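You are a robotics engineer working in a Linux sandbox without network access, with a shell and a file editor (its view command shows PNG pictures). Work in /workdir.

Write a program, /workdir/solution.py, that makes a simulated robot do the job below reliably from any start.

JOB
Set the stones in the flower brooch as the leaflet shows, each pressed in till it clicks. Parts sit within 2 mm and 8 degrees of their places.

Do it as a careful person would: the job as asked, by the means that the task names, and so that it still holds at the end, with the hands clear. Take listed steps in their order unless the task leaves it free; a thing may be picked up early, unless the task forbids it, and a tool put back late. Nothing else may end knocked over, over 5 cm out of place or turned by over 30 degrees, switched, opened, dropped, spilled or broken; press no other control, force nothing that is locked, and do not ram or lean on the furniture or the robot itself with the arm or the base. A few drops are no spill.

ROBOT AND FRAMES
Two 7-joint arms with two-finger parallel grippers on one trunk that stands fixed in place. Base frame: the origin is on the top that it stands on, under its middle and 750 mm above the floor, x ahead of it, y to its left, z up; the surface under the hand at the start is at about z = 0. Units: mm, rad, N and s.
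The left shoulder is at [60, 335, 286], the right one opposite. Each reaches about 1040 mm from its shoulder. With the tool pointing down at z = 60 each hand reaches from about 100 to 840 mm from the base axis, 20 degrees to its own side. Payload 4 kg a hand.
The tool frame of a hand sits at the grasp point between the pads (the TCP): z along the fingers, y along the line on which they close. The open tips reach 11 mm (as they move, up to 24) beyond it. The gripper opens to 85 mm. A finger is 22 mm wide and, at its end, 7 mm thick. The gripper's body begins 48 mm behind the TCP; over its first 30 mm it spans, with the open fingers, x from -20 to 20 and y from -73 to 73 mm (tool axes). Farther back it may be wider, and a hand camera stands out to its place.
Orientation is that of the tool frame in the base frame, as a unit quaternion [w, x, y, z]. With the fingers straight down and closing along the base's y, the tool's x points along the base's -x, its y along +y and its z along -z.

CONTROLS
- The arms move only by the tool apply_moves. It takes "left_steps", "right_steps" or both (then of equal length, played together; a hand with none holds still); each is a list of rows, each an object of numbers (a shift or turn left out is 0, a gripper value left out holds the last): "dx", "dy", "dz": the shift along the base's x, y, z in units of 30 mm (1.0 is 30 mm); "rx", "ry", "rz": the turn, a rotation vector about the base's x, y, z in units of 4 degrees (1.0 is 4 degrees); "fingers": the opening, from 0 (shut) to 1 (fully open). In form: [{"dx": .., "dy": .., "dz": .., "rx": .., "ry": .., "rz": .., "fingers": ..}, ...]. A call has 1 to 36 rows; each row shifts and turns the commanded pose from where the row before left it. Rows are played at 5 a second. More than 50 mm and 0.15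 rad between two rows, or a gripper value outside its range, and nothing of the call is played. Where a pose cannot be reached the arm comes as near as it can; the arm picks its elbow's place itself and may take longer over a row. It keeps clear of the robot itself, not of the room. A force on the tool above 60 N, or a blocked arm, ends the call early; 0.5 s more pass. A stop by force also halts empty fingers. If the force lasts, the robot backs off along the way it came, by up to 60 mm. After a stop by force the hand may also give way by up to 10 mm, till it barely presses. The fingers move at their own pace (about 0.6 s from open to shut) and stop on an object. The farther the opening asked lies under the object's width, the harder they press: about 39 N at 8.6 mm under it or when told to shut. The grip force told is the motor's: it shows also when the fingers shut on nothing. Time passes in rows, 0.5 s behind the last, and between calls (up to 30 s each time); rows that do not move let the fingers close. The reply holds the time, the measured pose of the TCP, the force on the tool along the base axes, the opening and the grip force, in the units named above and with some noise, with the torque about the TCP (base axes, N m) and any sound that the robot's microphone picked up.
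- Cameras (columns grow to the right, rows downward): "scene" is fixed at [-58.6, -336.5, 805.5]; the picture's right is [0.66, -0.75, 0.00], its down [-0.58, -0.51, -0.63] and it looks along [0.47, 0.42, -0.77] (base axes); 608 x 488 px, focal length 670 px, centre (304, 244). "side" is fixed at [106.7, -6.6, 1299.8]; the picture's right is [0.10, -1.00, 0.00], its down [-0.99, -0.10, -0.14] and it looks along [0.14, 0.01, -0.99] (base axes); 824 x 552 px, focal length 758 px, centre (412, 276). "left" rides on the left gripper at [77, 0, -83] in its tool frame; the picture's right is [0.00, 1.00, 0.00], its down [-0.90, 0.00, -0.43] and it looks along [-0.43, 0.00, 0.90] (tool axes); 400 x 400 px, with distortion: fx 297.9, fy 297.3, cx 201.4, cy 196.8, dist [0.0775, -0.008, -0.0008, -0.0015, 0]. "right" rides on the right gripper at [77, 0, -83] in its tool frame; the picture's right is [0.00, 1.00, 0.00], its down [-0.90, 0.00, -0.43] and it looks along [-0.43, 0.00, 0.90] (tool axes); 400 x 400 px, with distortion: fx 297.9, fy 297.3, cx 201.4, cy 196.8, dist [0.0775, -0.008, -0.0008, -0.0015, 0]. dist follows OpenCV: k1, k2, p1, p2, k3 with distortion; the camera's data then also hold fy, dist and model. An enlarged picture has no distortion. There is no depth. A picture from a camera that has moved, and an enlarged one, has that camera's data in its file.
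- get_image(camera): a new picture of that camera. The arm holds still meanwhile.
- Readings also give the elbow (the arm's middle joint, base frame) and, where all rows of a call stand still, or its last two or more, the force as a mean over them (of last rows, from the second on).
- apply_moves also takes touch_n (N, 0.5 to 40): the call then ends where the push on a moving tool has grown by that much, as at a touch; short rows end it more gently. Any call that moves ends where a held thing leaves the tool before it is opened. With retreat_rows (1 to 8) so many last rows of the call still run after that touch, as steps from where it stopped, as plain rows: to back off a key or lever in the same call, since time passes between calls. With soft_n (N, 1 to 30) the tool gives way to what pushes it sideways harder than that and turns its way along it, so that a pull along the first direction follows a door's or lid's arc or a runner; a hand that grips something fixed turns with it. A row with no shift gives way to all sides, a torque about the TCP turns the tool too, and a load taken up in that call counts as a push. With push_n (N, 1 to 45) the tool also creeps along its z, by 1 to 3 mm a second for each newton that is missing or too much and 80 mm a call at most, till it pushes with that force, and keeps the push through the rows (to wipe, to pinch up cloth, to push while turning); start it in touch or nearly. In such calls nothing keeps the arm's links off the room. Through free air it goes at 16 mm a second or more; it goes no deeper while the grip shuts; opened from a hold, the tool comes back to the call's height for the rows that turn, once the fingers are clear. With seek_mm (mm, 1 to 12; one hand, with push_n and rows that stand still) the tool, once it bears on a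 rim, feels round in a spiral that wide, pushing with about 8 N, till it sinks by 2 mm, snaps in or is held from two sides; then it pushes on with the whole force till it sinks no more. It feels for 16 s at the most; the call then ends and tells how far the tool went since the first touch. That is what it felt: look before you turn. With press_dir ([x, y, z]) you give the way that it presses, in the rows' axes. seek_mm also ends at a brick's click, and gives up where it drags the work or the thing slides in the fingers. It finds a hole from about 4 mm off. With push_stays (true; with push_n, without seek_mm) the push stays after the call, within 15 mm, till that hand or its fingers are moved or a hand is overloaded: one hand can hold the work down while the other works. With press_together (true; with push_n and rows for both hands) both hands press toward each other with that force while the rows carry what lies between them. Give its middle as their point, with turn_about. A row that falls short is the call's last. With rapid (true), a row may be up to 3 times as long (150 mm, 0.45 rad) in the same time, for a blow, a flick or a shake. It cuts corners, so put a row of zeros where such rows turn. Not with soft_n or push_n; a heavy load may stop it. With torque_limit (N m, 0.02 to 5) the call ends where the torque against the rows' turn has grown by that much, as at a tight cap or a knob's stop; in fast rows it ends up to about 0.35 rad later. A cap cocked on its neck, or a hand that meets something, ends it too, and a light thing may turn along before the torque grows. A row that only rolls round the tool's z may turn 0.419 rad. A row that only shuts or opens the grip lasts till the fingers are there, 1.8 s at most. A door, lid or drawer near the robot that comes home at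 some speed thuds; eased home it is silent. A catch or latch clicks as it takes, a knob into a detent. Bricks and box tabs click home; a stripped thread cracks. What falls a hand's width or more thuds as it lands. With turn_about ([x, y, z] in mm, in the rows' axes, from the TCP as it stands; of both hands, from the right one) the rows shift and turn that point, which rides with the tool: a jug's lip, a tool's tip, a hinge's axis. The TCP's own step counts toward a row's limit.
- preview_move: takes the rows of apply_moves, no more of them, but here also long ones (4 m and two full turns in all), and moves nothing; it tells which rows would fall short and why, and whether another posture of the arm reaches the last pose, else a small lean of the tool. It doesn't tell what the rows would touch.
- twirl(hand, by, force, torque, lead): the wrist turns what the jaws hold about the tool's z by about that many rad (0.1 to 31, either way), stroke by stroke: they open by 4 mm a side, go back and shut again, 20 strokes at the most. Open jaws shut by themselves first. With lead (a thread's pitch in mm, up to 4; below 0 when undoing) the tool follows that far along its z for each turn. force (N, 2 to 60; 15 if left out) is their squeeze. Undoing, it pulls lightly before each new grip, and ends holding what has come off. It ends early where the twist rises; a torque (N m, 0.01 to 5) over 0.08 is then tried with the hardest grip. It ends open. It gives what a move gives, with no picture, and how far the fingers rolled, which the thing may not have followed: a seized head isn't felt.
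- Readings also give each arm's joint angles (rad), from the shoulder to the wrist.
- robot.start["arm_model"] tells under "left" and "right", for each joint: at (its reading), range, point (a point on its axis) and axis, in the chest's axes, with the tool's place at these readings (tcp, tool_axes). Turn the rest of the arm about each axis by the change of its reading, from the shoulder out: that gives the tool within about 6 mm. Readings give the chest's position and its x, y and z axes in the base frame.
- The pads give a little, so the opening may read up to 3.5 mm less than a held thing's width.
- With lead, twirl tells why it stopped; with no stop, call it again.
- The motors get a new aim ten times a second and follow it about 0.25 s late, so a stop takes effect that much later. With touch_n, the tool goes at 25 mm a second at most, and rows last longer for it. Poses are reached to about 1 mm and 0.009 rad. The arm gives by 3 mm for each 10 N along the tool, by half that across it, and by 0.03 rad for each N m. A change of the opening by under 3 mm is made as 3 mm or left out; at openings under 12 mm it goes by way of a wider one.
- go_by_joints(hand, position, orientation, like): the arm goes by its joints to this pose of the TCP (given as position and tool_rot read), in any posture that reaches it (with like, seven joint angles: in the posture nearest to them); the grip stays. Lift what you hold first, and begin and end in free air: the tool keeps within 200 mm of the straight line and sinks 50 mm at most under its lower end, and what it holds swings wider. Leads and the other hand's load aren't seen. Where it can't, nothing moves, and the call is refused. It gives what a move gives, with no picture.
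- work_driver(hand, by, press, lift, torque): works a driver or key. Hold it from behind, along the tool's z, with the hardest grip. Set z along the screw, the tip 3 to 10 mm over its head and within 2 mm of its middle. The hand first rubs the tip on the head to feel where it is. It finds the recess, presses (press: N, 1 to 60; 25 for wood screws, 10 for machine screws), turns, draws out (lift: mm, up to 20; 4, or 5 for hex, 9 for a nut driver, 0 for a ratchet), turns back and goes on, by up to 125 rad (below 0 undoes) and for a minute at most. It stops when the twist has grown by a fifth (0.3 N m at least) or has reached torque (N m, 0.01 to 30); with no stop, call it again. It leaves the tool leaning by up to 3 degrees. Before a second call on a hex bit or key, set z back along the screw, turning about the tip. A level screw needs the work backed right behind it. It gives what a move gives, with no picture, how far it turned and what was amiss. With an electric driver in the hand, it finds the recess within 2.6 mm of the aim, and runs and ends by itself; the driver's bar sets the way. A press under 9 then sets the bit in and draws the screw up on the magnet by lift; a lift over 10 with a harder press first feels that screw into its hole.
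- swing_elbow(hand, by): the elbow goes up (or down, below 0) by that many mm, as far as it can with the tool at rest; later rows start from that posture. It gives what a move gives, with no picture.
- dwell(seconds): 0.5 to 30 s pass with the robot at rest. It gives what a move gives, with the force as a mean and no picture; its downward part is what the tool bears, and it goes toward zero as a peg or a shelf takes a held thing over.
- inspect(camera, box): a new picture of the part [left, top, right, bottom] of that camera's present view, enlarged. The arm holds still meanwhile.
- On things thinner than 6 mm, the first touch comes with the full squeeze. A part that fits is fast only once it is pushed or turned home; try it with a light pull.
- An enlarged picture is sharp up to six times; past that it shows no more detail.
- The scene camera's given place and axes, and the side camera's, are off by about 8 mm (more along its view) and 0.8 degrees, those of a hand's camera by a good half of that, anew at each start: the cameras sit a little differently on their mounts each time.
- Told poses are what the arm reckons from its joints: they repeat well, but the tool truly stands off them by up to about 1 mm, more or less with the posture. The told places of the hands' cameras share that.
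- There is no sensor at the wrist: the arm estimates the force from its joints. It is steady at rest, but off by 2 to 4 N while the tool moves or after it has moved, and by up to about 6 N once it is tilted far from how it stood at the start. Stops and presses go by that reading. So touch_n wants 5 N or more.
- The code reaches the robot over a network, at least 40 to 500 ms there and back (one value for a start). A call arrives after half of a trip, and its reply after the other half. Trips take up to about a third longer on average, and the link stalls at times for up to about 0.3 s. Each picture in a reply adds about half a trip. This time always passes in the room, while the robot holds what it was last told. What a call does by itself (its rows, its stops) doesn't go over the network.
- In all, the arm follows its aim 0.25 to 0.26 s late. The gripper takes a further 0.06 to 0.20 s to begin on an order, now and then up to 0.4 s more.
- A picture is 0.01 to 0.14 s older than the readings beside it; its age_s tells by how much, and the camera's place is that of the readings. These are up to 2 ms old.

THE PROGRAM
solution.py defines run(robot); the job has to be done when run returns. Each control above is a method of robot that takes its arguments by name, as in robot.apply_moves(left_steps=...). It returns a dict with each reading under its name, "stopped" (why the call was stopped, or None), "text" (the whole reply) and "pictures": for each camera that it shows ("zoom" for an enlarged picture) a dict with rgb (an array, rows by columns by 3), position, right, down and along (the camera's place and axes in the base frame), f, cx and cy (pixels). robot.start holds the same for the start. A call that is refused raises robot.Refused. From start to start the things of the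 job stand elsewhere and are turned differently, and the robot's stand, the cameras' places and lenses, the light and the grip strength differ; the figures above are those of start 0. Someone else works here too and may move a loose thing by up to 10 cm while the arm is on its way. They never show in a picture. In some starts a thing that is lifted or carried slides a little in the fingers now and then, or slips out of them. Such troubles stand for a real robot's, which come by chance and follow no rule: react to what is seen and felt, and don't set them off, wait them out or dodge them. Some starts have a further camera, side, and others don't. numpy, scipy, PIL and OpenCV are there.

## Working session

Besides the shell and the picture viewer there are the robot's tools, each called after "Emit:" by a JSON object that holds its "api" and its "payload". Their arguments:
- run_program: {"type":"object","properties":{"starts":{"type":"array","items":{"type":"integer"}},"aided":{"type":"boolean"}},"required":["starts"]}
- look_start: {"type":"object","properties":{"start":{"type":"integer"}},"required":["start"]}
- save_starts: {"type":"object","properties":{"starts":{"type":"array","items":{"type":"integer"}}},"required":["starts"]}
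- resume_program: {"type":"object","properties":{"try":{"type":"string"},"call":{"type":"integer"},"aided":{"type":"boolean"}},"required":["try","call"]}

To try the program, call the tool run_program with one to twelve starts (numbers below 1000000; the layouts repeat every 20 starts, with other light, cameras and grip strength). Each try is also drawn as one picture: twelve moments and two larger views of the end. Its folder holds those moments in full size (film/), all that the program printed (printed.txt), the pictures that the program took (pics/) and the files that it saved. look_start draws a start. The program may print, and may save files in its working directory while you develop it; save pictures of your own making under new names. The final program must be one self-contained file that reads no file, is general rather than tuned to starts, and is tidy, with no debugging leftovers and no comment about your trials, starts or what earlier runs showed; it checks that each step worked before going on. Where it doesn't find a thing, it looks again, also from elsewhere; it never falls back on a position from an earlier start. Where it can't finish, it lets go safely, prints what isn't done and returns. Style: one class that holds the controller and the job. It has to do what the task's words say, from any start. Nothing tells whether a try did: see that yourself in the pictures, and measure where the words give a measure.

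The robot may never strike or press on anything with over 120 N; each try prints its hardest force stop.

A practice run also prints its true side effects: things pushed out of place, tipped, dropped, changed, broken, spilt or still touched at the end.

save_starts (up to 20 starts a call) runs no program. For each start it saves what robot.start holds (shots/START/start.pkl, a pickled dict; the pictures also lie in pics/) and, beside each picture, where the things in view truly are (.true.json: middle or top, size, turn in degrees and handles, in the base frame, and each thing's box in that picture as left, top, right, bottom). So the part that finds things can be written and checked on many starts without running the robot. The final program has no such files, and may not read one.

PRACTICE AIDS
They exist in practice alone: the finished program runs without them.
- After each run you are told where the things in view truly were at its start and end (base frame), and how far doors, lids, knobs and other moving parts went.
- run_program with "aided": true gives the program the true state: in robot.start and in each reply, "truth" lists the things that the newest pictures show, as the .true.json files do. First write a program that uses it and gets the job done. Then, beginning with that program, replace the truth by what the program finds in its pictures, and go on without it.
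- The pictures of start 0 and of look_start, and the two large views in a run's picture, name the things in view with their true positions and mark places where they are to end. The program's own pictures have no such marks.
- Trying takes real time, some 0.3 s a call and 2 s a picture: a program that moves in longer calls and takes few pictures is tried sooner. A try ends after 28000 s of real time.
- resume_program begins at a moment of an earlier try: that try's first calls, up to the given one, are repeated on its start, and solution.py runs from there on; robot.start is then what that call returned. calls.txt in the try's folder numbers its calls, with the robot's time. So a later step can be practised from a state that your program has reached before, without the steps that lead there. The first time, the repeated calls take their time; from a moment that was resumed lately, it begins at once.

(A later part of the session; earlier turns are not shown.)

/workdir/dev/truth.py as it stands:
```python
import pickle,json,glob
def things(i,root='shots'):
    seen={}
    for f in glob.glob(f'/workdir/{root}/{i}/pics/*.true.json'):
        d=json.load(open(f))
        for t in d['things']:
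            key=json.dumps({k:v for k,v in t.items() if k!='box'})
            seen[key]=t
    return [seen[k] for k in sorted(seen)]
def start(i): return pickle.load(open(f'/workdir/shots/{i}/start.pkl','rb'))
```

```bash
cd /workdir/dev; python3 -c "
from truth import *
for i in range(5,20):
    s=start(i)['pictures']
    print('==',i,[k for k in s if k in('scene','side','left','right')], s['scene']['position'],s['scene']['rgb'].shape,s['scene']['f'], s['side']['position'] if 'side' in s else '')
    print('   ',' '.join(f\"{t['name'].replace(' stone','').replace('brooch ','')}{[int(x) for x in t['centre']]}{t.get('yaw',t)}\"+(f\"/T{t['tilt']}\" if t.get('tilt') else '') for t in things(i) if 'bead' not in t['name']))
"
```

```text
== 5 ['scene', 'right', 'left', 'side'] [-109.1 -333.   747.7] (488, 608, 3) 602.7 [391.2 201.2 996.5]
    frame[286, 50, 33]-90.0 leaflet[564, 28, 133]-91.0 work board[300, 50, 17]-90.0 centre[333, 248, 18]-29.0 leaf[216, -23, 18]97.0 petal[248, 147, 18]-99.0 petal[263, -145, 18]-107.0 petal[308, -61, 18]12.0 petal[372, -16, 18]-84.0 petal[410, 38, 18]-43.0 petal[421, 166, 18]-130.0 pink t-shirt[275, -488, 26]{'name': 'pink t-shirt', 'centre': [275.0, -488.0, 26.0], 'corners': [[151.0, -522.0, 6.0], [282.0, -621.0, 30.0], [389.0, -453.0, 3.0], [262.0, -339.0, 8.0]], 'top_z': 81.0, 'own_corners': [[220.0, -511.0, 6.0], [246.0, -464.0, 2.0], [284.0, -521.0, 1.0], [274.0, -342.0, 7.0]], 'lies_open': 0.2, 'neck': [315.0, -450.0, 2.0]} spare tape roll[600, -470, 24]90.0
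== 6 ['scene', 'right', 'left', 'side'] [ -2.8  45.1 927.7] (488, 608, 3) 647.6 [ 276.3 -661.3  468. ]
    frame[286, 50, 33]-90.0 leaflet[565, 50, 133]-90.0 work board[300, 50, 17]-90.0 centre[411, 273, 18]-108.0 leaf[246, -98, 18]125.0 petal[181, -159, 18]-90.0 petal[304, 150, 18]99.0 petal[320, -154, 18]-17.0 petal[326, -20, 18]87.0 petal[334, 289, 18]68.0 petal[443, -16, 6]173.0
== 7 ['scene', 'right', 'left', 'side'] [449.5 464.2 805.4] (488, 608, 3) 621.0 [  30.5 -867.8  366.8]
    frame[236, -50, 33]-90.0 leaflet[520, -73, 133]-91.0 work board[250, -50, 17]-90.0 centre[338, 164, 18]78.0 leaf[141, -246, 18]8.0 petal[148, 137, 18]-59.0 petal[286, 197, 18]-103.0 petal[301, -215, 18]-77.0 petal[344, -103, 18]22.0 petal[349, -40, 18]-153.0 petal[360, -261, 18]95.0 spare tape roll[550, -570, 24]90.0
== 8 ['scene', 'right', 'left', 'side'] [-229.8  350.2  623.6] (488, 608, 3) 629.8 [ 181.8 -217.1  963.4]
    frame[286, -100, 33]-90.0 leaflet[558, -162, 133]-87.0 work board[300, -100, 17]-90.0 centre[422, 82, 18]-19.0 leaf[108, -84, 6]14.0 petal[216, 122, 18]27.0 petal[240, -32, 18]53.0 petal[323, -202, 18]-117.0 petal[385, 40, 18]36.0 petal[386, 122, 18]46.0 petal[392, -197, 18]133.0
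== 9 ['scene', 'right', 'left', 'side'] [ -39.  -313.4  824.8] (488, 608, 3) 632.0 [142.9 235.7 952.8]
    frame[286, 50, 33]-90.0 leaflet[561, -34, 133]-90.0 work board[300, 50, 17]-90.0 centre[291, 166, 18]12.0 leaf[213, -96, 18]-47.0 petal[272, -24, 18]-26.0 petal[302, 283, 18]2.0 petal[344, -172, 18]178.0 petal[397, -10, 18]36.0 petal[453, 105, 6]-105.0/T180 petal[457, 140, 7]37.0/T167
== 10 ['scene', 'right', 'left', 'side'] [  23.5 -352.6  818.7] (488, 608, 3) 524.2 [ 113.4   32.5 1323.6]
    frame[286, 50, 33]-90.0 leaflet[556, 80, 133]-89.0 work board[300, 50, 17]-90.0 centre[278, 245, 18]62.0 leaf[172, -141, 18]-109.0 petal[188, 217, 18]-131.0 petal[250, -65, 18]-90.0 petal[312, -55, 18]177.0 petal[350, -23, 18]-22.0 petal[386, 116, 18]155.0 petal[425, 153, 18]-28.0
== 11 ['scene', 'right', 'left', 'side'] [-49.6 399.5 699.5] (488, 608, 3) 622.1 [ 223.  -201.1  921.6]
    frame[236, -100, 33]-90.0 leaflet[504, -46, 133]-88.0 work board[250, -100, 17]-90.0 centre[239, 72, 18]-116.0 leaf[38, -148, 6]-165.0 petal[146, 5, 18]87.0 petal[163, -27, 18]-178.0 petal[288, -221, 18]-43.0 petal[330, -35, 18]25.0 petal[359, -160, 18]-15.0 petal[363, 14, 18]41.0
== 12 ['scene', 'right', 'left', 'side'] [-124.2  396.3  682.5] (488, 608, 3) 670.4 [  47.1 -299.5  917.7]
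    frame[286, -50, 33]-90.0 leaflet[553, -165, 133]-89.0 work board[300, -50, 17]-90.0 centre[329, 31, 18]46.0 leaf[198, -38, 18]176.0 petal[260, 62, 18]-105.0 petal[295, 135, 18]-90.0 petal[351, -286, 18]-39.0 petal[377, -66, 18]-19.0 petal[379, 17, 18]167.0 petal[413, -188, 18]17.0 spare tape roll[600, -570, 24]90.0
== 13 ['scene', 'right', 'left', 'side'] [ 349.  -569.9  724. ] (488, 608, 3) 630.4 [ 50.9  93.  939.5]
    frame[286, 50, 33]-90.0 leaflet[567, 84, 133]-91.0 work board[300, 50, 17]-90.0 centre[399, 181, 18]164.0 leaf[157, -148, 8]111.0/T90 petal[178, -220, 6]118.0 petal[223, -156, 18]50.0 petal[293, 201, 18]91.0 petal[360, -148, 18]33.0 petal[364, -19, 18]164.0 petal[436, -86, 9]-90.0/T90
== 14 ['scene', 'right', 'left', 'side'] [-54.7 417.9 805.9] (488, 608, 3) 670.4 [  23.2 -157.4  938.9]
    frame[286, 50, 33]-90.0 leaflet[555, 116, 133]-87.0 work board[300, 50, 17]-90.0 centre[280, 242, 18]-110.0 leaf[196, -77, 18]25.0 petal[195, 117, 18]-157.0 petal[240, -230, 6]98.0/T180 petal[303, -60, 18]-49.0 petal[382, -29, 18]125.0 petal[400, 79, 18]11.0 petal[421, -6, 18]94.0
== 15 ['scene', 'right', 'left', 'side'] [ 181.6 -698.7  589.7] (488, 608, 3) 648.7 [-110.8  429.3  740.1]
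    frame[286, -50, 33]-90.0 leaflet[552, -99, 133]-89.0 work board[300, -50, 17]-90.0 centre[280, 27, 18]106.0 leaf[204, -196, 18]86.0 petal[261, 134, 18]-82.0 petal[290, -172, 18]-37.0 petal[323, 174, 18]-21.0 petal[392, -29, 18]28.0 petal[394, -219, 18]-78.0 petal[407, 227, 6]42.0/T180 spare tape roll[600, -570, 24]90.0
== 16 ['scene', 'right', 'left', 'side'] [ 263.4 -198.1 1004.2] (488, 608, 3) 619.7 [-128.8 -797.2  322.6]
    frame[286, -50, 33]-90.0 leaflet[577, 33, 133]-90.0 work board[300, -50, 17]-90.0 centre[277, -147, 18]140.0 leaf[187, -211, 18]128.0 petal[171, 28, 18]-180.0 petal[318, -127, 18]-24.0 petal[392, 36, 18]-56.0 petal[407, 118, 18]95.0 petal[420, -343, 6]2.0 petal[444, 6, 6]31.0 spare tape roll[600, -570, 24]90.0
== 17 ['scene', 'right', 'left', 'side'] [362.5 449.1 723.3] (488, 608, 3) 595.1 [  27.1 -811.2  392.9]
    frame[236, -50, 33]-90.0 leaflet[510, -8, 133]-86.0 work board[250, -50, 17]-90.0 centre[353, 61, 18]126.0 leaf[153, -170, 18]-92.0 petal[142, 80, 18]-47.0 petal[286, -246, 18]-70.0 petal[295, -125, 18]-174.0 petal[353, -220, 18]131.0 petal[373, 16, 18]-151.0 petal[93, 2, 8]163.0/T136 pink t-shirt[225, -588, 26]{'name': 'pink t-shirt', 'centre': [225.0, -588.0, 26.0], 'corners': [[101.0, -622.0, 6.0], [232.0, -721.0, 30.0], [340.0, -553.0, 3.0], [212.0, -439.0, 8.0]], 'top_z': 81.0, 'own_corners': [[170.0, -611.0, 6.0], [196.0, -564.0, 2.0], [234.0, -621.0, 1.0], [224.0, -442.0, 7.0]], 'lies_open': 0.2, 'neck': [265.0, -550.0, 2.0]} spare tape roll[550, -570, 24]90.0
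== 18 ['scene', 'right', 'left', 'side'] [ -36.5 -398.2  828.3] (488, 608, 3) 611.0 [ 32.8 217.  934.7]
    frame[186, 0, 33]-90.0 leaflet[474, -19, 133]-87.0 work board[200, 0, 17]-90.0 centre[321, 126, 18]-50.0 leaf[91, -2, 18]20.0 petal[159, -170, 18]46.0 petal[256, 80, 18]-13.0 petal[257, -165, 18]136.0 petal[311, 201, 18]33.0 petal[316, -165, 18]-169.0 petal[87, 46, 18]-31.0
== 19 ['scene', 'right', 'left', 'side'] [ 323.8 -741.2  620.2] (488, 608, 3) 670.4 [  4.2 -50.7 926.3]
    frame[236, -50, 33]-90.0 leaflet[530, -72, 133]-89.0 work board[250, -50, 17]-90.0 centre[259, 94, 18]143.0 leaf[131, -76, 18]-159.0 petal[212, -132, 18]-84.0 petal[215, 42, 18]-95.0 petal[346, -34, 18]129.0 petal[354, -133, 18]146.0 petal[390, -63, 6]143.0 petal[392, -227, 6]8.0
```

View /workdir/dev/m_scene0.png

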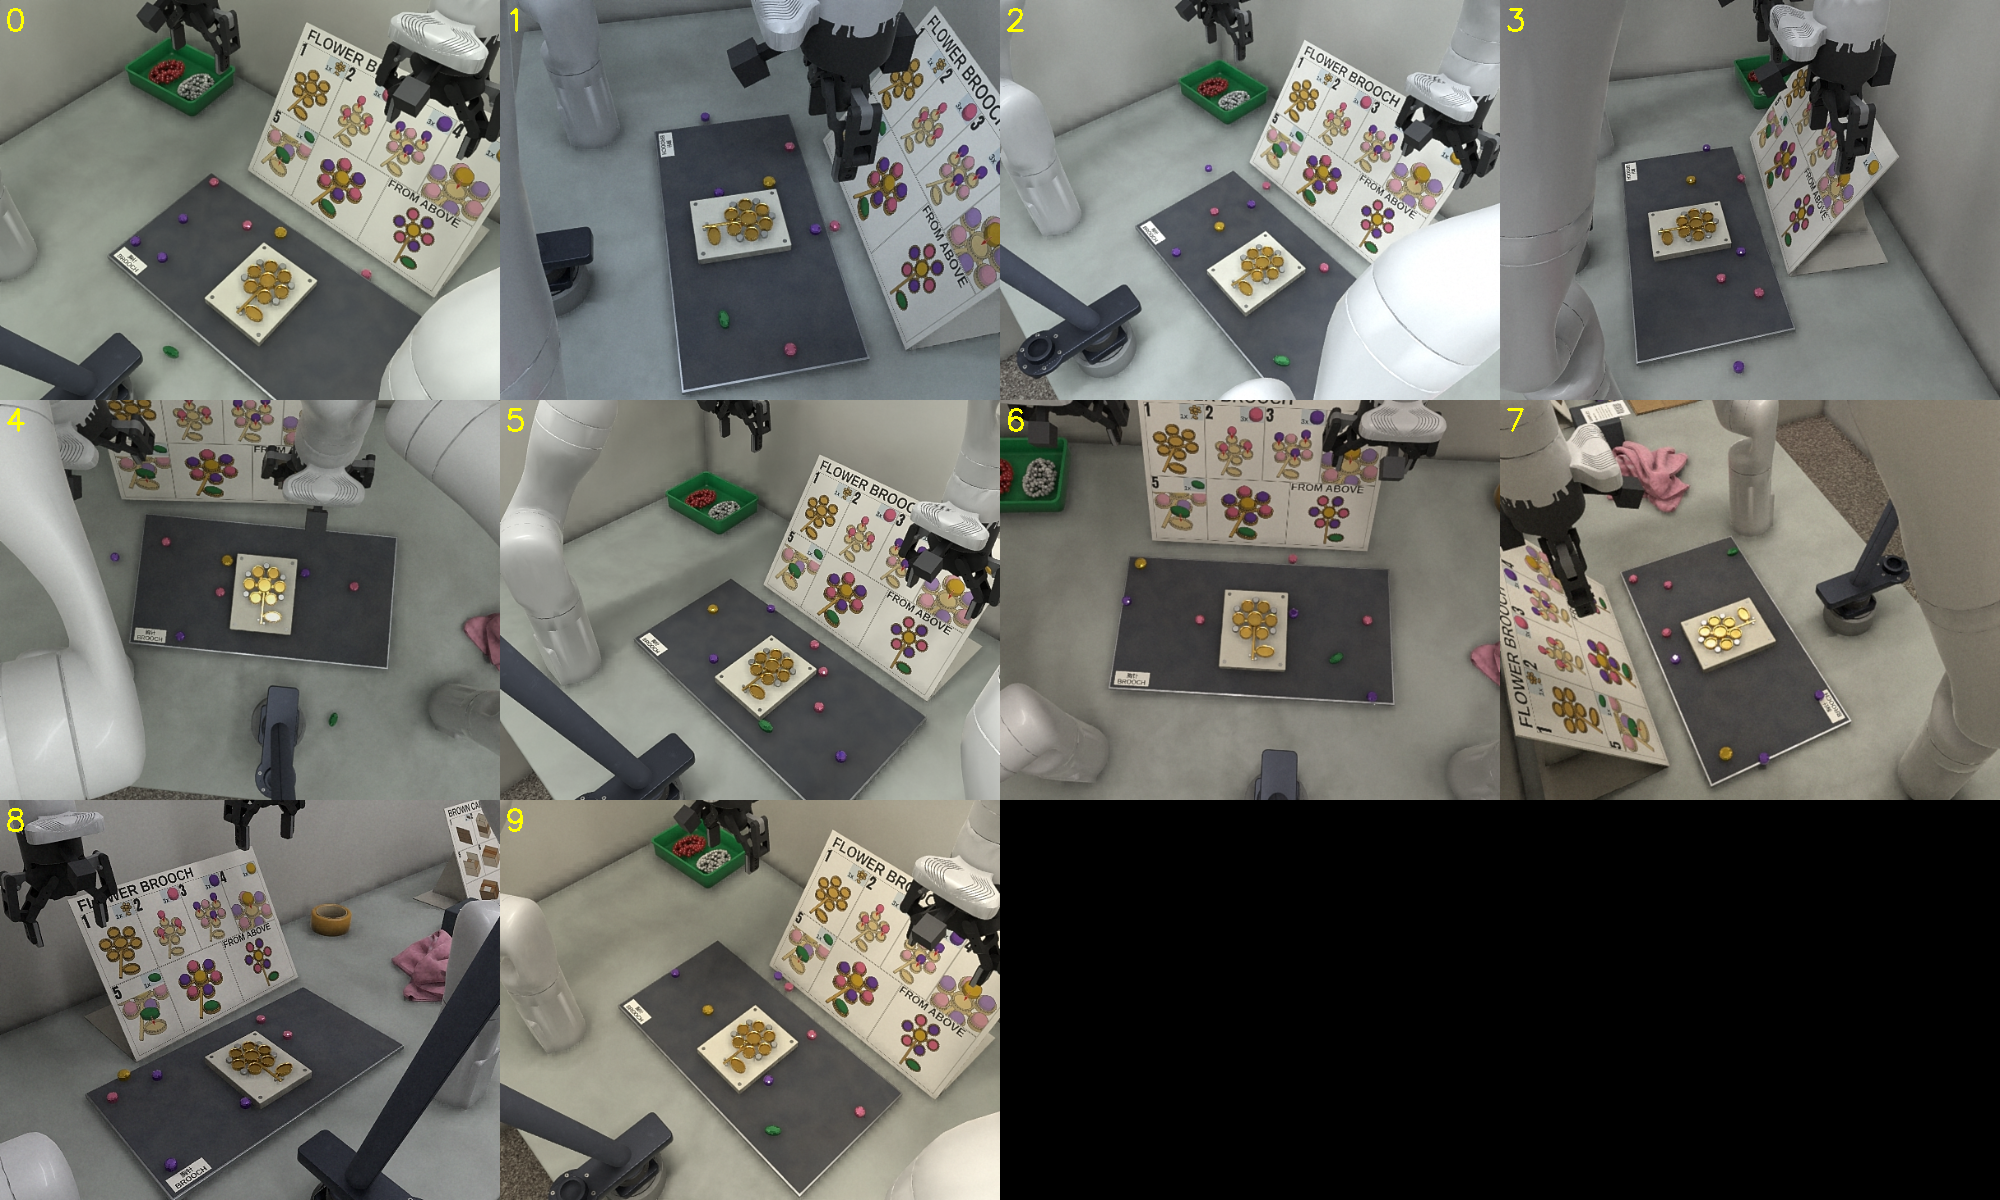

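View /workdir/dev/m_scene1.png

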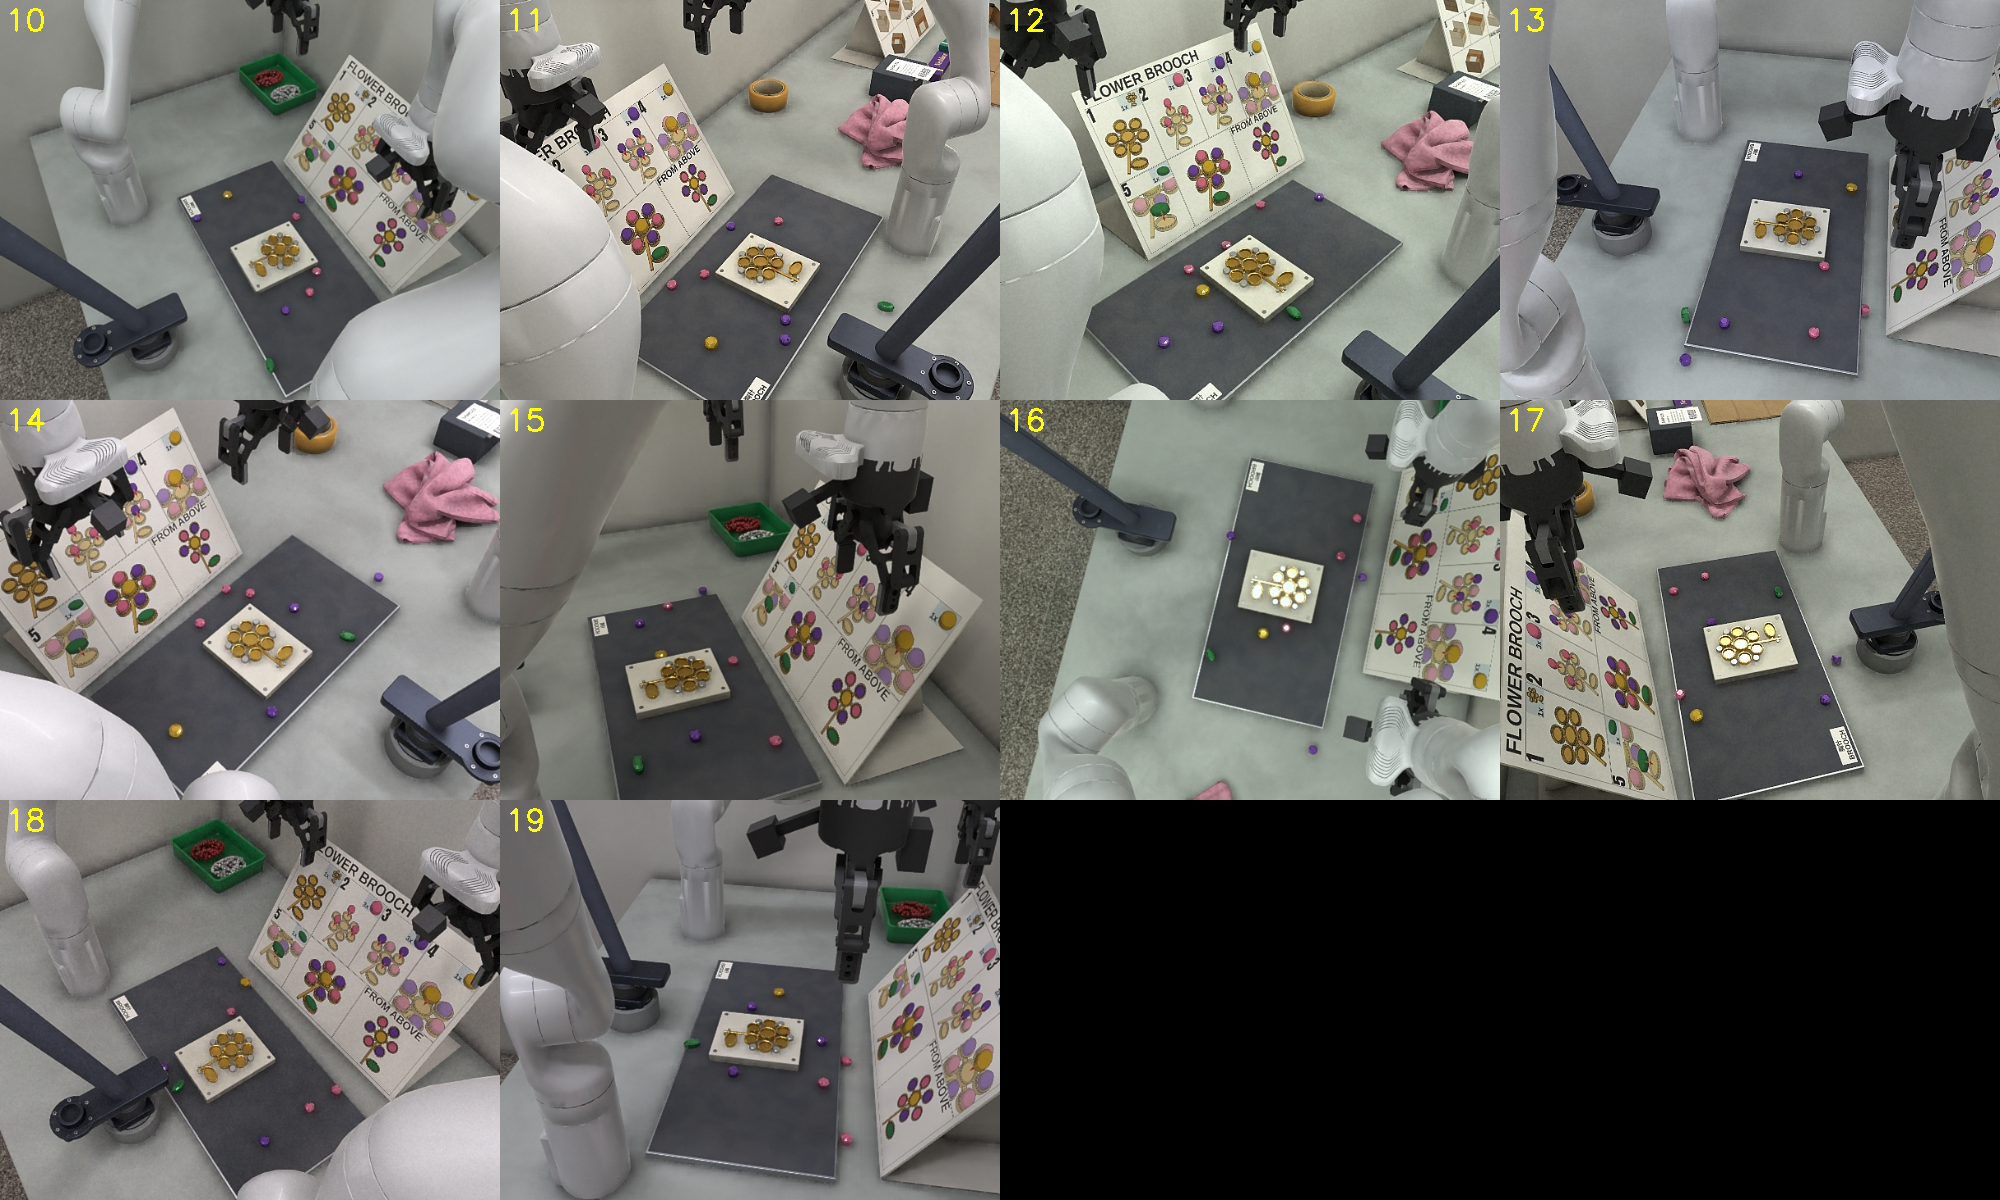

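```bash
cd /workdir; cat > dev/lib.py <<'E'
import numpy as np, cv2, pickle
from scipy.spatial.transform import Rotation as Rot
def quatR(q): return Rot.from_quat([q[1],q[2],q[3],q[0]]).as_matrix()
def down(yaw=0.0):
    return Rot.from_euler('z',yaw,degrees=True).as_matrix()@np.diag([-1.,1.,-1.])
class R:
    def __init__(s,robot):
        s.r=robot; s.last=robot.start; s.n=0
    def pose(s,h): return np.array(s.last[h+'_position']),quatR(s.last[h+'_tool_rot'])
    def rows(s,h,p,Rm,fingers=None,step=45,n=None,ang=8):
        p0,R0=s.pose(h)
        d=np.array(p,float)-p0; rv=Rot.from_matrix(Rm@R0.T).as_rotvec()
        n=n or int(max(1,np.ceil(np.linalg.norm(d)/step),np.ceil(np.degrees(np.linalg.norm(rv))/ang)))
        row=dict(dx=d[0]/30/n,dy=d[1]/30/n,dz=d[2]/30/n,rx=np.degrees(rv[0])/4/n,ry=np.degrees(rv[1])/4/n,rz=np.degrees(rv[2])/4/n)
        if fingers is not None: row['fingers']=fingers
        return [dict(row) for _ in range(n)]
    def go(s,h,p,Rm,fingers=None,step=45,**k):
        rows=s.rows(h,p,Rm,fingers,step)
        while rows:
            s.last=s.r.apply_moves(**{h+'_steps':rows[:36]},**k); rows=rows[36:]
            if s.last['stopped']: print('STOP',s.last['stopped']); break
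        return s.last
    def pic(s,cam,name=None,box=None):
        o=s.r.inspect(camera=cam,box=box) if box else s.r.get_image(camera=cam)
        p=o['pictures']['zoom' if box else cam]
        if name:
            cv2.imwrite(name+'.png',p['rgb'][:,:,::-1]); pickle.dump(o,open(name+'.pkl','wb'))
        return o
E
cat dev/lib.py > solution.py; cat >> solution.py <<'E'
def run(robot):
    r=R(robot)
    print([m for m in dir(robot) if not m.startswith('_')])
    o=r.go('left',[300,330,300],down())
    print(o.keys(), list(o['pictures'])); print(o['text'])
    r.go('right',[300,-330,300],down())
    o=r.pic('side','leaf_side',[335,0,595,190]); print(o['text']); print({k:(v if k!='rgb' else v.shape) for k,v in o['pictures']['zoom'].items()})
    r.pic('scene','leaf_scene',[300,20,608,370])
    r.pic('scene','frame_scene',[245,290,395,420])
    r.go('right',[310,-50,150],down())
    o=r.pic('right','r1'); print(o['text']); print(o.keys())
    o=r.pic('right','r1z',[100,0,300,200]); print({k:(v if k!='rgb' else v.shape) for k,v in o['pictures']['zoom'].items()})
    r.go('right',[300,-50,80],down())
    o=r.pic('right','r2')
    o=r.pic('right','r2z',[100,100,300,300])
    r.go('right',[400,3,60],down())
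    o=r.pic('right','r3')
    o=r.pic('right','r3z',[150,150,250,250])
E
```

```text
(no output)
```

Emit:
{"api": "run_program", "payload": {"starts": [0], "aided": true}}

```text
start 0: the program ran to its end; ended at 14 s after 14 calls; force stops 0; side effects: none; picture: runs/002_start0/film.png
truly, at the start (base frame, mm): petal stone middle [411.0, 174.0, 18.0], turned -179.0 degrees; petal stone middle [229.0, 121.0, 18.0], turned 142.0 degrees; petal stone middle [439.0, -156.0, 6.0], turned -138.0 degrees; petal stone middle [311.0, 155.0, 18.0], turned 45.0 degrees; petal stone middle [376.0, 58.0, 18.0], turned 108.0 degrees; petal stone middle [221.0, 181.0, 18.0], turned -54.0 degrees; centre stone middle [403.0, 3.0, 18.0], turned 171.0 degrees; leaf stone middle [124.0, -10.0, 6.0], turned 106.0 degrees; brooch leaflet middle [578.0, -57.0, 133.0], turned -91.0 degrees; brooch frame middle [286.0, -50.0, 33.0], turned -90.0 degrees; bead hank middle [593.0, 405.0, 17.0], turned 4.0 degrees; brooch work board middle [300.0, -50.0, 17.0], turned -90.0 degrees; sample bead tub middle [590.0, 450.0, 23.0], turned -86.0 degrees; bead hank middle [587.0, 495.0, 17.0], turned 4.0 degrees
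truly, at the end (base frame, mm): petal stone middle [411.0, 174.0, 18.0], turned -179.0 degrees; petal stone middle [229.0, 121.0, 18.0], turned 142.0 degrees; petal stone middle [439.0, -156.0, 6.0], turned -138.0 degrees; petal stone middle [311.0, 155.0, 18.0], turned 45.0 degrees; petal stone middle [376.0, 58.0, 18.0], turned 108.0 degrees; petal stone middle [221.0, 181.0, 18.0], turned -54.0 degrees; centre stone middle [403.0, 3.0, 18.0], turned 171.0 degrees; leaf stone middle [124.0, -10.0, 6.0], turned 106.0 degrees; brooch frame middle [286.0, -50.0, 33.0], turned -90.0 degrees; brooch work board middle [300.0, -50.0, 17.0], turned -90.0 degrees; brooch leaflet middle [578.0, -57.0, 133.0], turned -91.0 degrees; bead hank middle [593.0, 405.0, 17.0], turned 4.0 degrees; sample bead tub middle [590.0, 450.0, 23.0], turned -86.0 degrees; bead hank middle [587.0, 495.0, 17.0], turned 4.0 degrees
['Refused', 'start']
dict_keys(['stopped', 'text', 'clock', 'left_position', 'left_tool_rot', 'left_force', 'left_moment', 'left_grip_width', 'left_gripper_force', 'left_joint angles', 'left_elbow', 'right_position', 'right_tool_rot', 'right_force', 'right_moment', 'right_grip_width', 'right_gripper_force', 'right_joint angles', 'right_elbow', "left joints allow a turn about the tool's z of", 'chest position', 'chest axes', 'truth', 'pictures']) []
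clock: 2.8
left_position: [300.2, 330.5, 300.5]
left_tool_rot: [0.001, 0.0, 1.0, -0.001]
left_force: [0.1, 0.0, 0.2]
left_moment: [0.02, 0.07, 0.07]
left_grip_width: 85.1
left_gripper_force: 0.0
left_joint angles: [0.421, -0.168, 0.358, 2.023, 0.059, 1.272, 3.058]
left_elbow: [1.0, 363.0, 700.9]
right_position: [422.1, -183.0, 368.9]
right_tool_rot: [0.001, 0.0, 1.0, 0.0]
right_force: [0.0, -0.2, -0.6]
right_moment: [0.02, -0.02, -0.04]
right_grip_width: 85.1
right_gripper_force: 0.0
right_joint angles: [-0.264, 0.283, -0.874, 1.433, 0.216, 1.524, 2.539]
right_elbow: [167.0, -366.9, 690.9]
left joints allow a turn about the tool's z of: [0.0, -6.283]
chest position: [-0.2, 0.1, 285.7]
chest axes: [[1.0, 0.0, 0.0], [0.0, 1.0, 0.0], [0.0, 0.0, 1.0]]
2.91 times; it has an f, cx and cy of its own
{'position': array([ 106.7,   -6.6, 1299.8]), 'right': array([ 0.098 , -0.9952,  0.    ]), 'down': array([-0.9858, -0.0971, -0.1372]), 'along': array([ 0.1366,  0.0134, -0.9905]), 'f': 2203.1, 'cx': 258.0, 'cy': 801.9, 'age_s': 0.101, 'rgb': (552, 824, 3)}
taken
dict_keys(['stopped', 'text', 'taken', 'truth', 'pictures'])
{'position': array([231.2, -50.6, 232.9]), 'right': array([-0.0016,  1.    ,  0.0013]), 'down': array([9.019e-01, 9.000e-04, 4.320e-01]), 'along': array([ 0.432 ,  0.0018, -0.9019]), 'f': 600.7, 'cx': 202.3, 'cy': 389.3, 'age_s': 0.09, 'rgb': (400, 400, 3)}
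```

```bash
cd /workdir; ls runs runs/002_start0 runs/002_start0/*/; cat runs/002_start0/calls.txt
```

```text
runs:
002_start0

runs/002_start0:
calls.txt
film
film.png
frame_scene.pkl
frame_scene.png
leaf_scene.pkl
leaf_scene.png
leaf_side.pkl
leaf_side.png
pics
printed.txt
r1.pkl
r1.png
r1z.pkl
r1z.png
r2.pkl
r2.png
r2z.pkl
r2z.png
r3.pkl
r3.png
r3z.pkl
r3z.png
solution.py

runs/002_start0/film/:
00_0s.png
01_0s.png
02_6s.png
03_6s.png
04_6s.png
05_6s.png
06_11s.png
07_11s.png
08_11s.png
09_11s.png
10_14s.png
11_14s.png

runs/002_start0/pics/:
000_left.json
000_left.png
000_right.json
000_right.png
000_scene.json
000_scene.png
000_side.json
000_side.png
004_zoom.json
004_zoom.png
005_zoom.json
005_zoom.png
006_zoom.json
006_zoom.png
008_right.json
008_right.png
009_zoom.json
009_zoom.png
011_right.json
011_right.png
013_zoom.json
013_zoom.png
015_right.json
015_right.png
016_zoom.json
016_zoom.png
1 2.8 s apply_moves
2 5.9 s apply_moves
3 6.1 s inspect
4 6.4 s inspect
5 6.7 s inspect
6 9.2 s apply_moves
7 9.3 s get_image
8 9.6 s inspect
9 10.8 s apply_moves
10 10.9 s get_image
11 11.2 s inspect
12 13.3 s apply_moves
13 13.5 s get_image
14 13.7 s inspect
```

View /workdir/runs/002_start0/film.png

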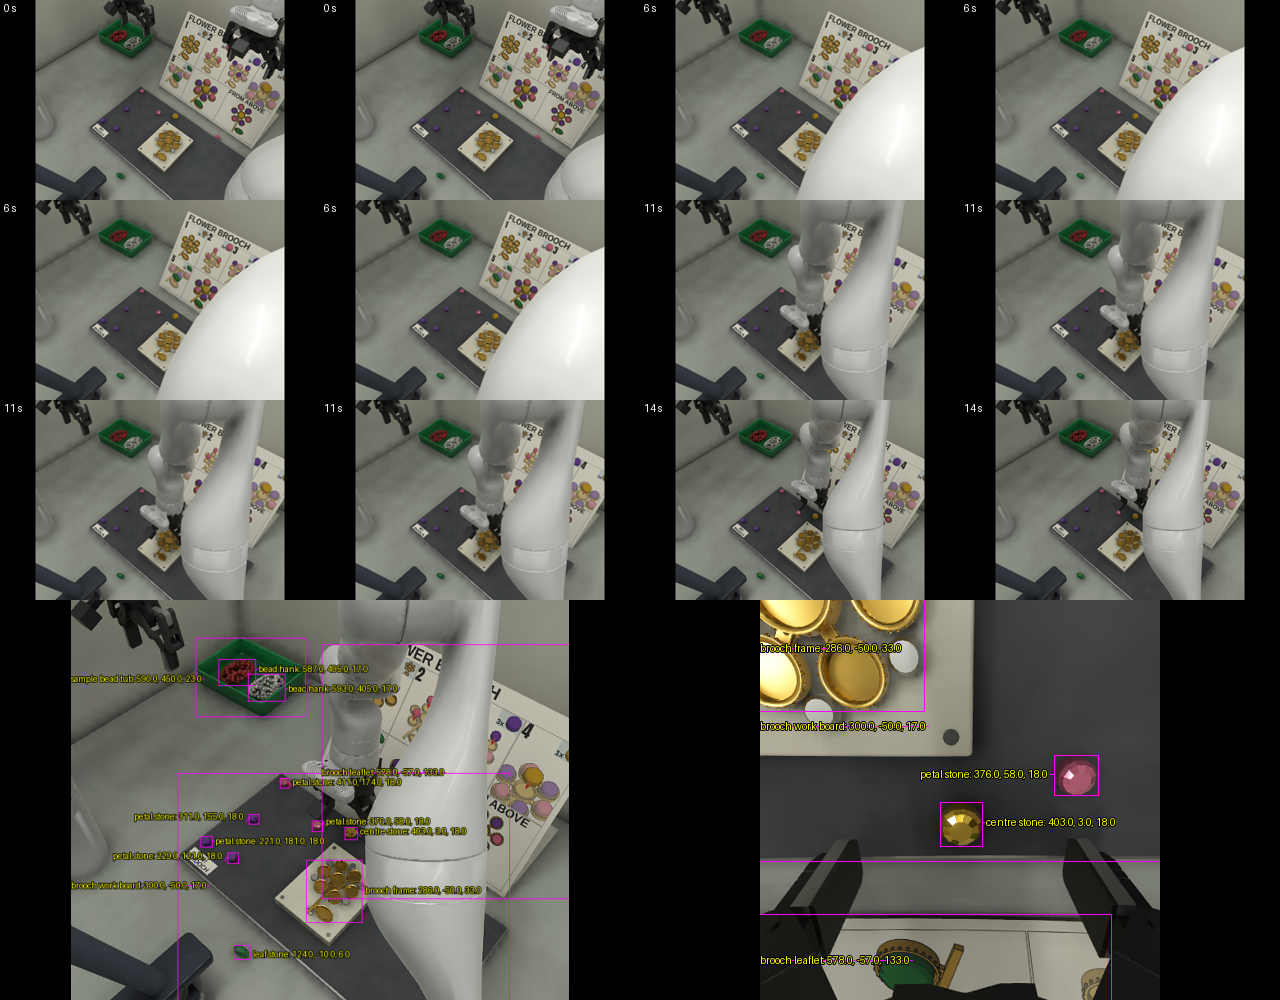

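View /workdir/runs/002_start0/leaf_side.png

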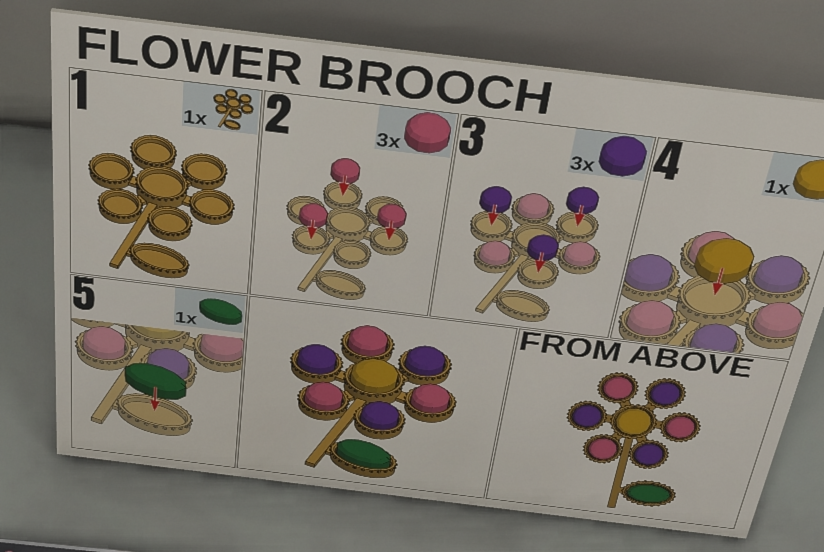

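```bash
cd /workdir/runs/002_start0; python3 -c "
import cv2,numpy as np
a=[cv2.resize(cv2.imread(n+'.png'),None,fx=1.5,fy=1.5,interpolation=cv2.INTER_CUBIC) for n in 'r1 r2 r3 r1z r2z r3z'.split()]
cv2.imwrite('/workdir/dev/v.png',np.vstack([np.hstack(a[:3]),np.hstack(a[3:])]))"
```

```text
(no output)
```

View /workdir/dev/v.png

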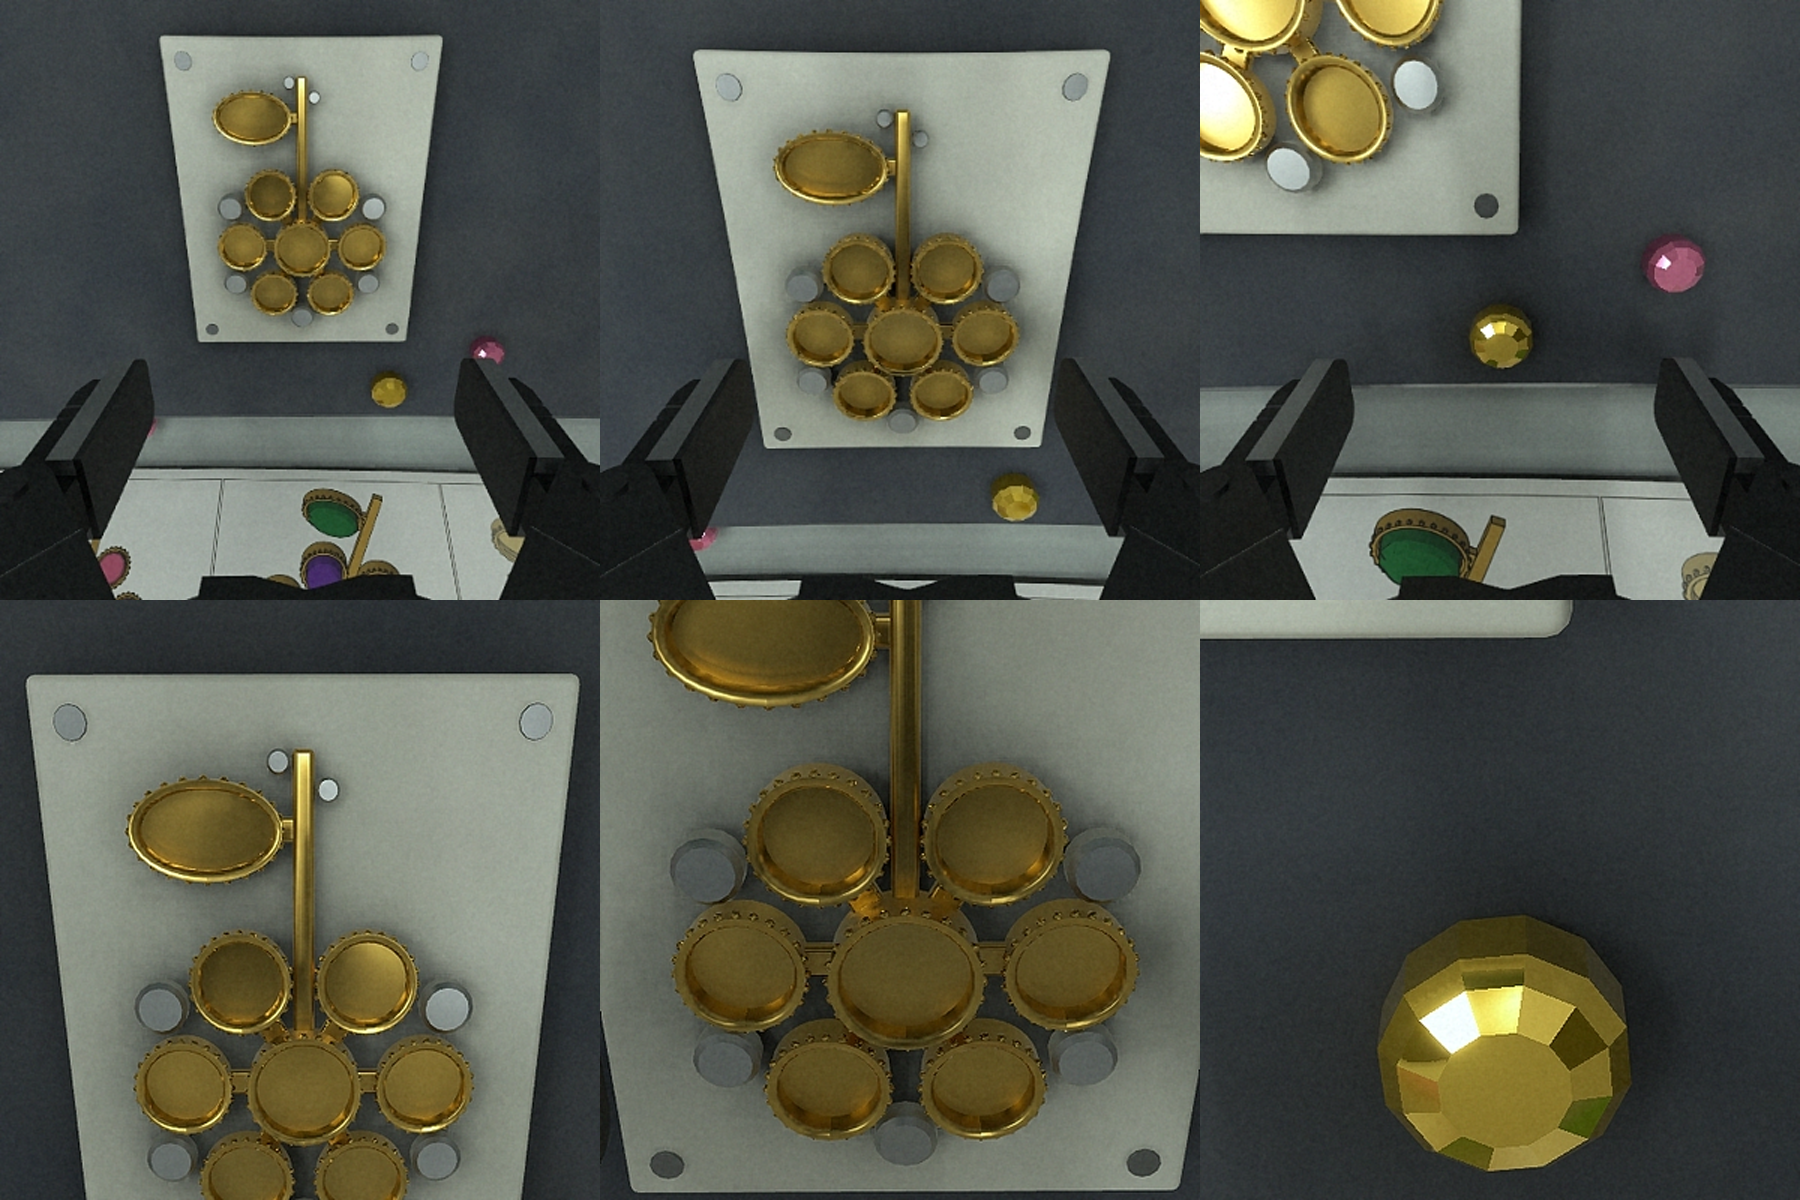

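```bash
cd /workdir; cat dev/lib.py > solution.py; cat >> solution.py <<'E'
def tilt(yaw,pitch):
    return down(yaw)@Rot.from_euler('y',pitch,degrees=True).as_matrix()
def run(robot):
    r=R(robot)
    r.go('left',[330,330,320],down(10))
    h='right'
    def shot(name,pts):
        p,Rm=r.pose(h)
        o=r.pic(h,name)
        c=o['pictures'][h]
        v=np.array(pts,float)-c['position']
        u=np.c_[v@c['right'],v@c['down']]/(v@c['along'])[:,None]*c['f']+[c['cx'],c['cy']]
        lo,hi=u.min(0),u.max(0); m=(lo+hi)/2; s=max(hi-lo)/2
        box=[int(max(0,m[0]-s)),int(max(0,m[1]-s)),int(min(400,m[0]+s)),int(min(400,m[1]+s))]
        o=r.pic(h,None,box); o['pose']=(p,Rm); o['box']=box
        cv2.imwrite(name+'z.png',o['pictures']['zoom']['rgb'][:,:,::-1]); pickle.dump(o,open(name+'z.pkl','wb'))
    blk=[[x,y,28] for x in (205,370) for y in (-115,15)]
    k=0
    for yaw,pitch,dist in [(0,0,230),(0,25,230),(0,25,320),(-60,0,230),(-90,-15,230),(-120,10,230),(-180,0,250),(-180,25,250),(-240,0,250)]:
        Rm=tilt(yaw,pitch)
        along=Rm@np.array([-0.432,0,0.902])
        p=np.array([288,-50,28])-along*dist-Rm@np.array([77,0,-83])
        if yaw==-60 or yaw==-180 and pitch==0 : print(robot.preview_move(right_steps=r.rows(h,p,Rm,n=4)))
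        o=r.go(h,p,Rm); print(yaw,pitch,p.round(),o[h+'_position'],o[h+'_joint angles'],o[h+'_elbow'])
        shot(f'b{k}',blk); k+=1
    r.go(h,[250,-100,250],down(-180)); r.pic(h,'m0')
    r.go(h,[250,-30,200],tilt(-180,-25)); r.pic(h,'m1')
    r.go(h,[250,-130,150],tilt(-160,-35)); r.pic(h,'m2')
    r.go(h,[250,-130,250],tilt(-160,0))
    for p in ([-9,-130,30],[93,2,30],[141,-246,40],[15,-104,30]):
        for yaw in (-90,-180,-270):
            print(p,yaw,robot.preview_move(right_steps=r.rows(h,p,down(yaw),n=3))['text'])
    r.go(h,[300,-180,200],down(-90))
    r.go(h,[300,-180,80],down(0))
    for f in (1,0.5,0.35,0.26,0.21,0.1,0):
        r.go(h,[300,-200,45],down(0),fingers=f)
        r.last=robot.apply_moves(right_steps=[{}]*3)
        o=r.go(h,[300,-200,10],down(0),step=1.0,touch_n=6)
        print(f,o['right_grip_width'],o['right_position'],o['right_force'],o['stopped'])
        o=robot.dwell(seconds=0.6); r.last=o; print('   ',o['right_position'],o['right_force'])
    print(o['text'])
    r.go(h,[300,-200,100],down(0))
    r.pic(h,'closed')
    r.go('left',[330,100,200],tilt(90,-40)); r.pic('left','other')
E
```

```text
(no output)
```

Emit:
{"api": "run_program", "payload": {"starts": [0], "aided": true}}

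```text
start 0: the program ran to its end; ended at 98 s after 83 calls; force stops 0; side effects: none; picture: runs/003_start0/film.png
truly, at the start (base frame, mm): petal stone middle [411.0, 174.0, 18.0], turned -179.0 degrees; petal stone middle [229.0, 121.0, 18.0], turned 142.0 degrees; petal stone middle [439.0, -156.0, 6.0], turned -138.0 degrees; petal stone middle [311.0, 155.0, 18.0], turned 45.0 degrees; petal stone middle [376.0, 58.0, 18.0], turned 108.0 degrees; petal stone middle [221.0, 181.0, 18.0], turned -54.0 degrees; centre stone middle [403.0, 3.0, 18.0], turned 171.0 degrees; leaf stone middle [124.0, -10.0, 6.0], turned 106.0 degrees; brooch leaflet middle [578.0, -57.0, 133.0], turned -91.0 degrees; brooch frame middle [286.0, -50.0, 33.0], turned -90.0 degrees; bead hank middle [593.0, 405.0, 17.0], turned 4.0 degrees; brooch work board middle [300.0, -50.0, 17.0], turned -90.0 degrees; sample bead tub middle [590.0, 450.0, 23.0], turned -86.0 degrees; bead hank middle [587.0, 495.0, 17.0], turned 4.0 degrees
truly, at the end (base frame, mm): petal stone middle [411.0, 174.0, 18.0], turned -179.0 degrees; petal stone middle [229.0, 121.0, 18.0], turned 142.0 degrees; petal stone middle [439.0, -156.0, 6.0], turned -138.0 degrees; petal stone middle [311.0, 155.0, 18.0], turned 45.0 degrees; petal stone middle [376.0, 58.0, 18.0], turned 108.0 degrees; petal stone middle [221.0, 181.0, 18.0], turned -54.0 degrees; centre stone middle [403.0, 3.0, 18.0], turned 171.0 degrees; leaf stone middle [124.0, -10.0, 6.0], turned 106.0 degrees; brooch frame middle [286.0, -50.0, 33.0], turned -90.0 degrees; brooch work board middle [300.0, -50.0, 17.0], turned -90.0 degrees; brooch leaflet middle [578.0, -57.0, 133.0], turned -91.0 degrees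; pink t-shirt middle [275.0, -588.0, 26.0], its own corners (two of the hem, then the upper outer ends) [[220.0, -611.0, 6.0], [246.0, -564.0, 2.0], [284.0, -621.0, 1.0], [274.0, -442.0, 7.0]], the middle of its top edge [315.0, -550.0, 2.0], 20% lying open; bead hank middle [593.0, 405.0, 17.0], turned 4.0 degrees
 35.5] [0.8, -1.3, -1.1]
STOP stopped in row 12 (right hand): the force on the tool changed by as much as was asked; the commanded pose now lies on the row's line, as far along as the tool got
0.26 22.4 [300.3, -200.3, 36.1] [-1.1, -0.7, -0.9] stopped in row 12 (right hand): the force on the tool changed by as much as was asked; the commanded pose now lies on the row's line, as far along as the tool got
    [300.3, -200.4, 36.1] [-0.9, -0.8, -1.0]
STOP stopped in row 12 (right hand): the force on the tool changed by as much as was asked; the commanded pose now lies on the row's line, as far along as the tool got
0.21 17.6 [300.3, -200.2, 36.3] [0.7, -0.7, -0.7] stopped in row 12 (right hand): the force on the tool changed by as much as was asked; the commanded pose now lies on the row's line, as far along as the tool got
    [300.1, -200.3, 36.3] [0.6, -0.7, -0.8]
STOP stopped in row 12 (right hand): the force on the tool changed by as much as was asked; the commanded pose now lies on the row's line, as far along as the tool got
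0.1 9.2 [299.6, -200.3, 36.6] [-0.7, 0.0, -0.1] stopped in row 12 (right hand): the force on the tool changed by as much as was asked; the commanded pose now lies on the row's line, as far along as the tool got
    [299.6, -200.3, 36.6] [-0.8, -0.1, -0.7]
STOP stopped in row 12 (right hand): the force on the tool changed by as much as was asked; the commanded pose now lies on the row's line, as far along as the tool got
0 0.0 [300.6, -199.3, 35.9] [1.8, -1.6, -0.7] stopped in row 12 (right hand): the force on the tool changed by as much as was asked; the commanded pose now lies on the row's line, as far along as the tool got
    [300.4, -199.4, 35.9] [1.7, -2.0, -1.1]
clock: 92.2
left_position: [330.8, 329.6, 320.4]
left_tool_rot: [-0.002, -0.085, 0.996, 0.0]
left_force: [-0.4, -1.4, 1.9]
left_mean force: [-0.4, -1.32, 1.9]
left_moment: [0.19, 0.01, 0.06]
left_grip_width: 85.1
left_gripper_force: 0.0
left_joint angles: [-0.394, -0.075, -0.356, 1.883, -0.028, 1.332, 3.019]
left_elbow: [26.9, 322.0, 705.0]
right_position: [300.4, -199.4, 35.9]
right_tool_rot: [0.0, 0.0, 1.0, 0.002]
right_force: [1.7, -2.0, -1.1]
right_mean force: [1.73, -1.89, -0.97]
right_moment: [0.35, 0.18, -0.02]
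right_grip_width: 0.0
right_gripper_force: 28.3
right_joint angles: [0.457, 0.513, -0.042, 2.414, 0.082, 0.215, 2.567]
right_elbow: [248.0, -244.0, 651.8]
chest position: [-0.2, 0.1, 285.7]
chest axes: [[1.0, 0.0, 0.0], [0.0, 1.0, 0.0], [0.0, 0.0, 1.0]]
```

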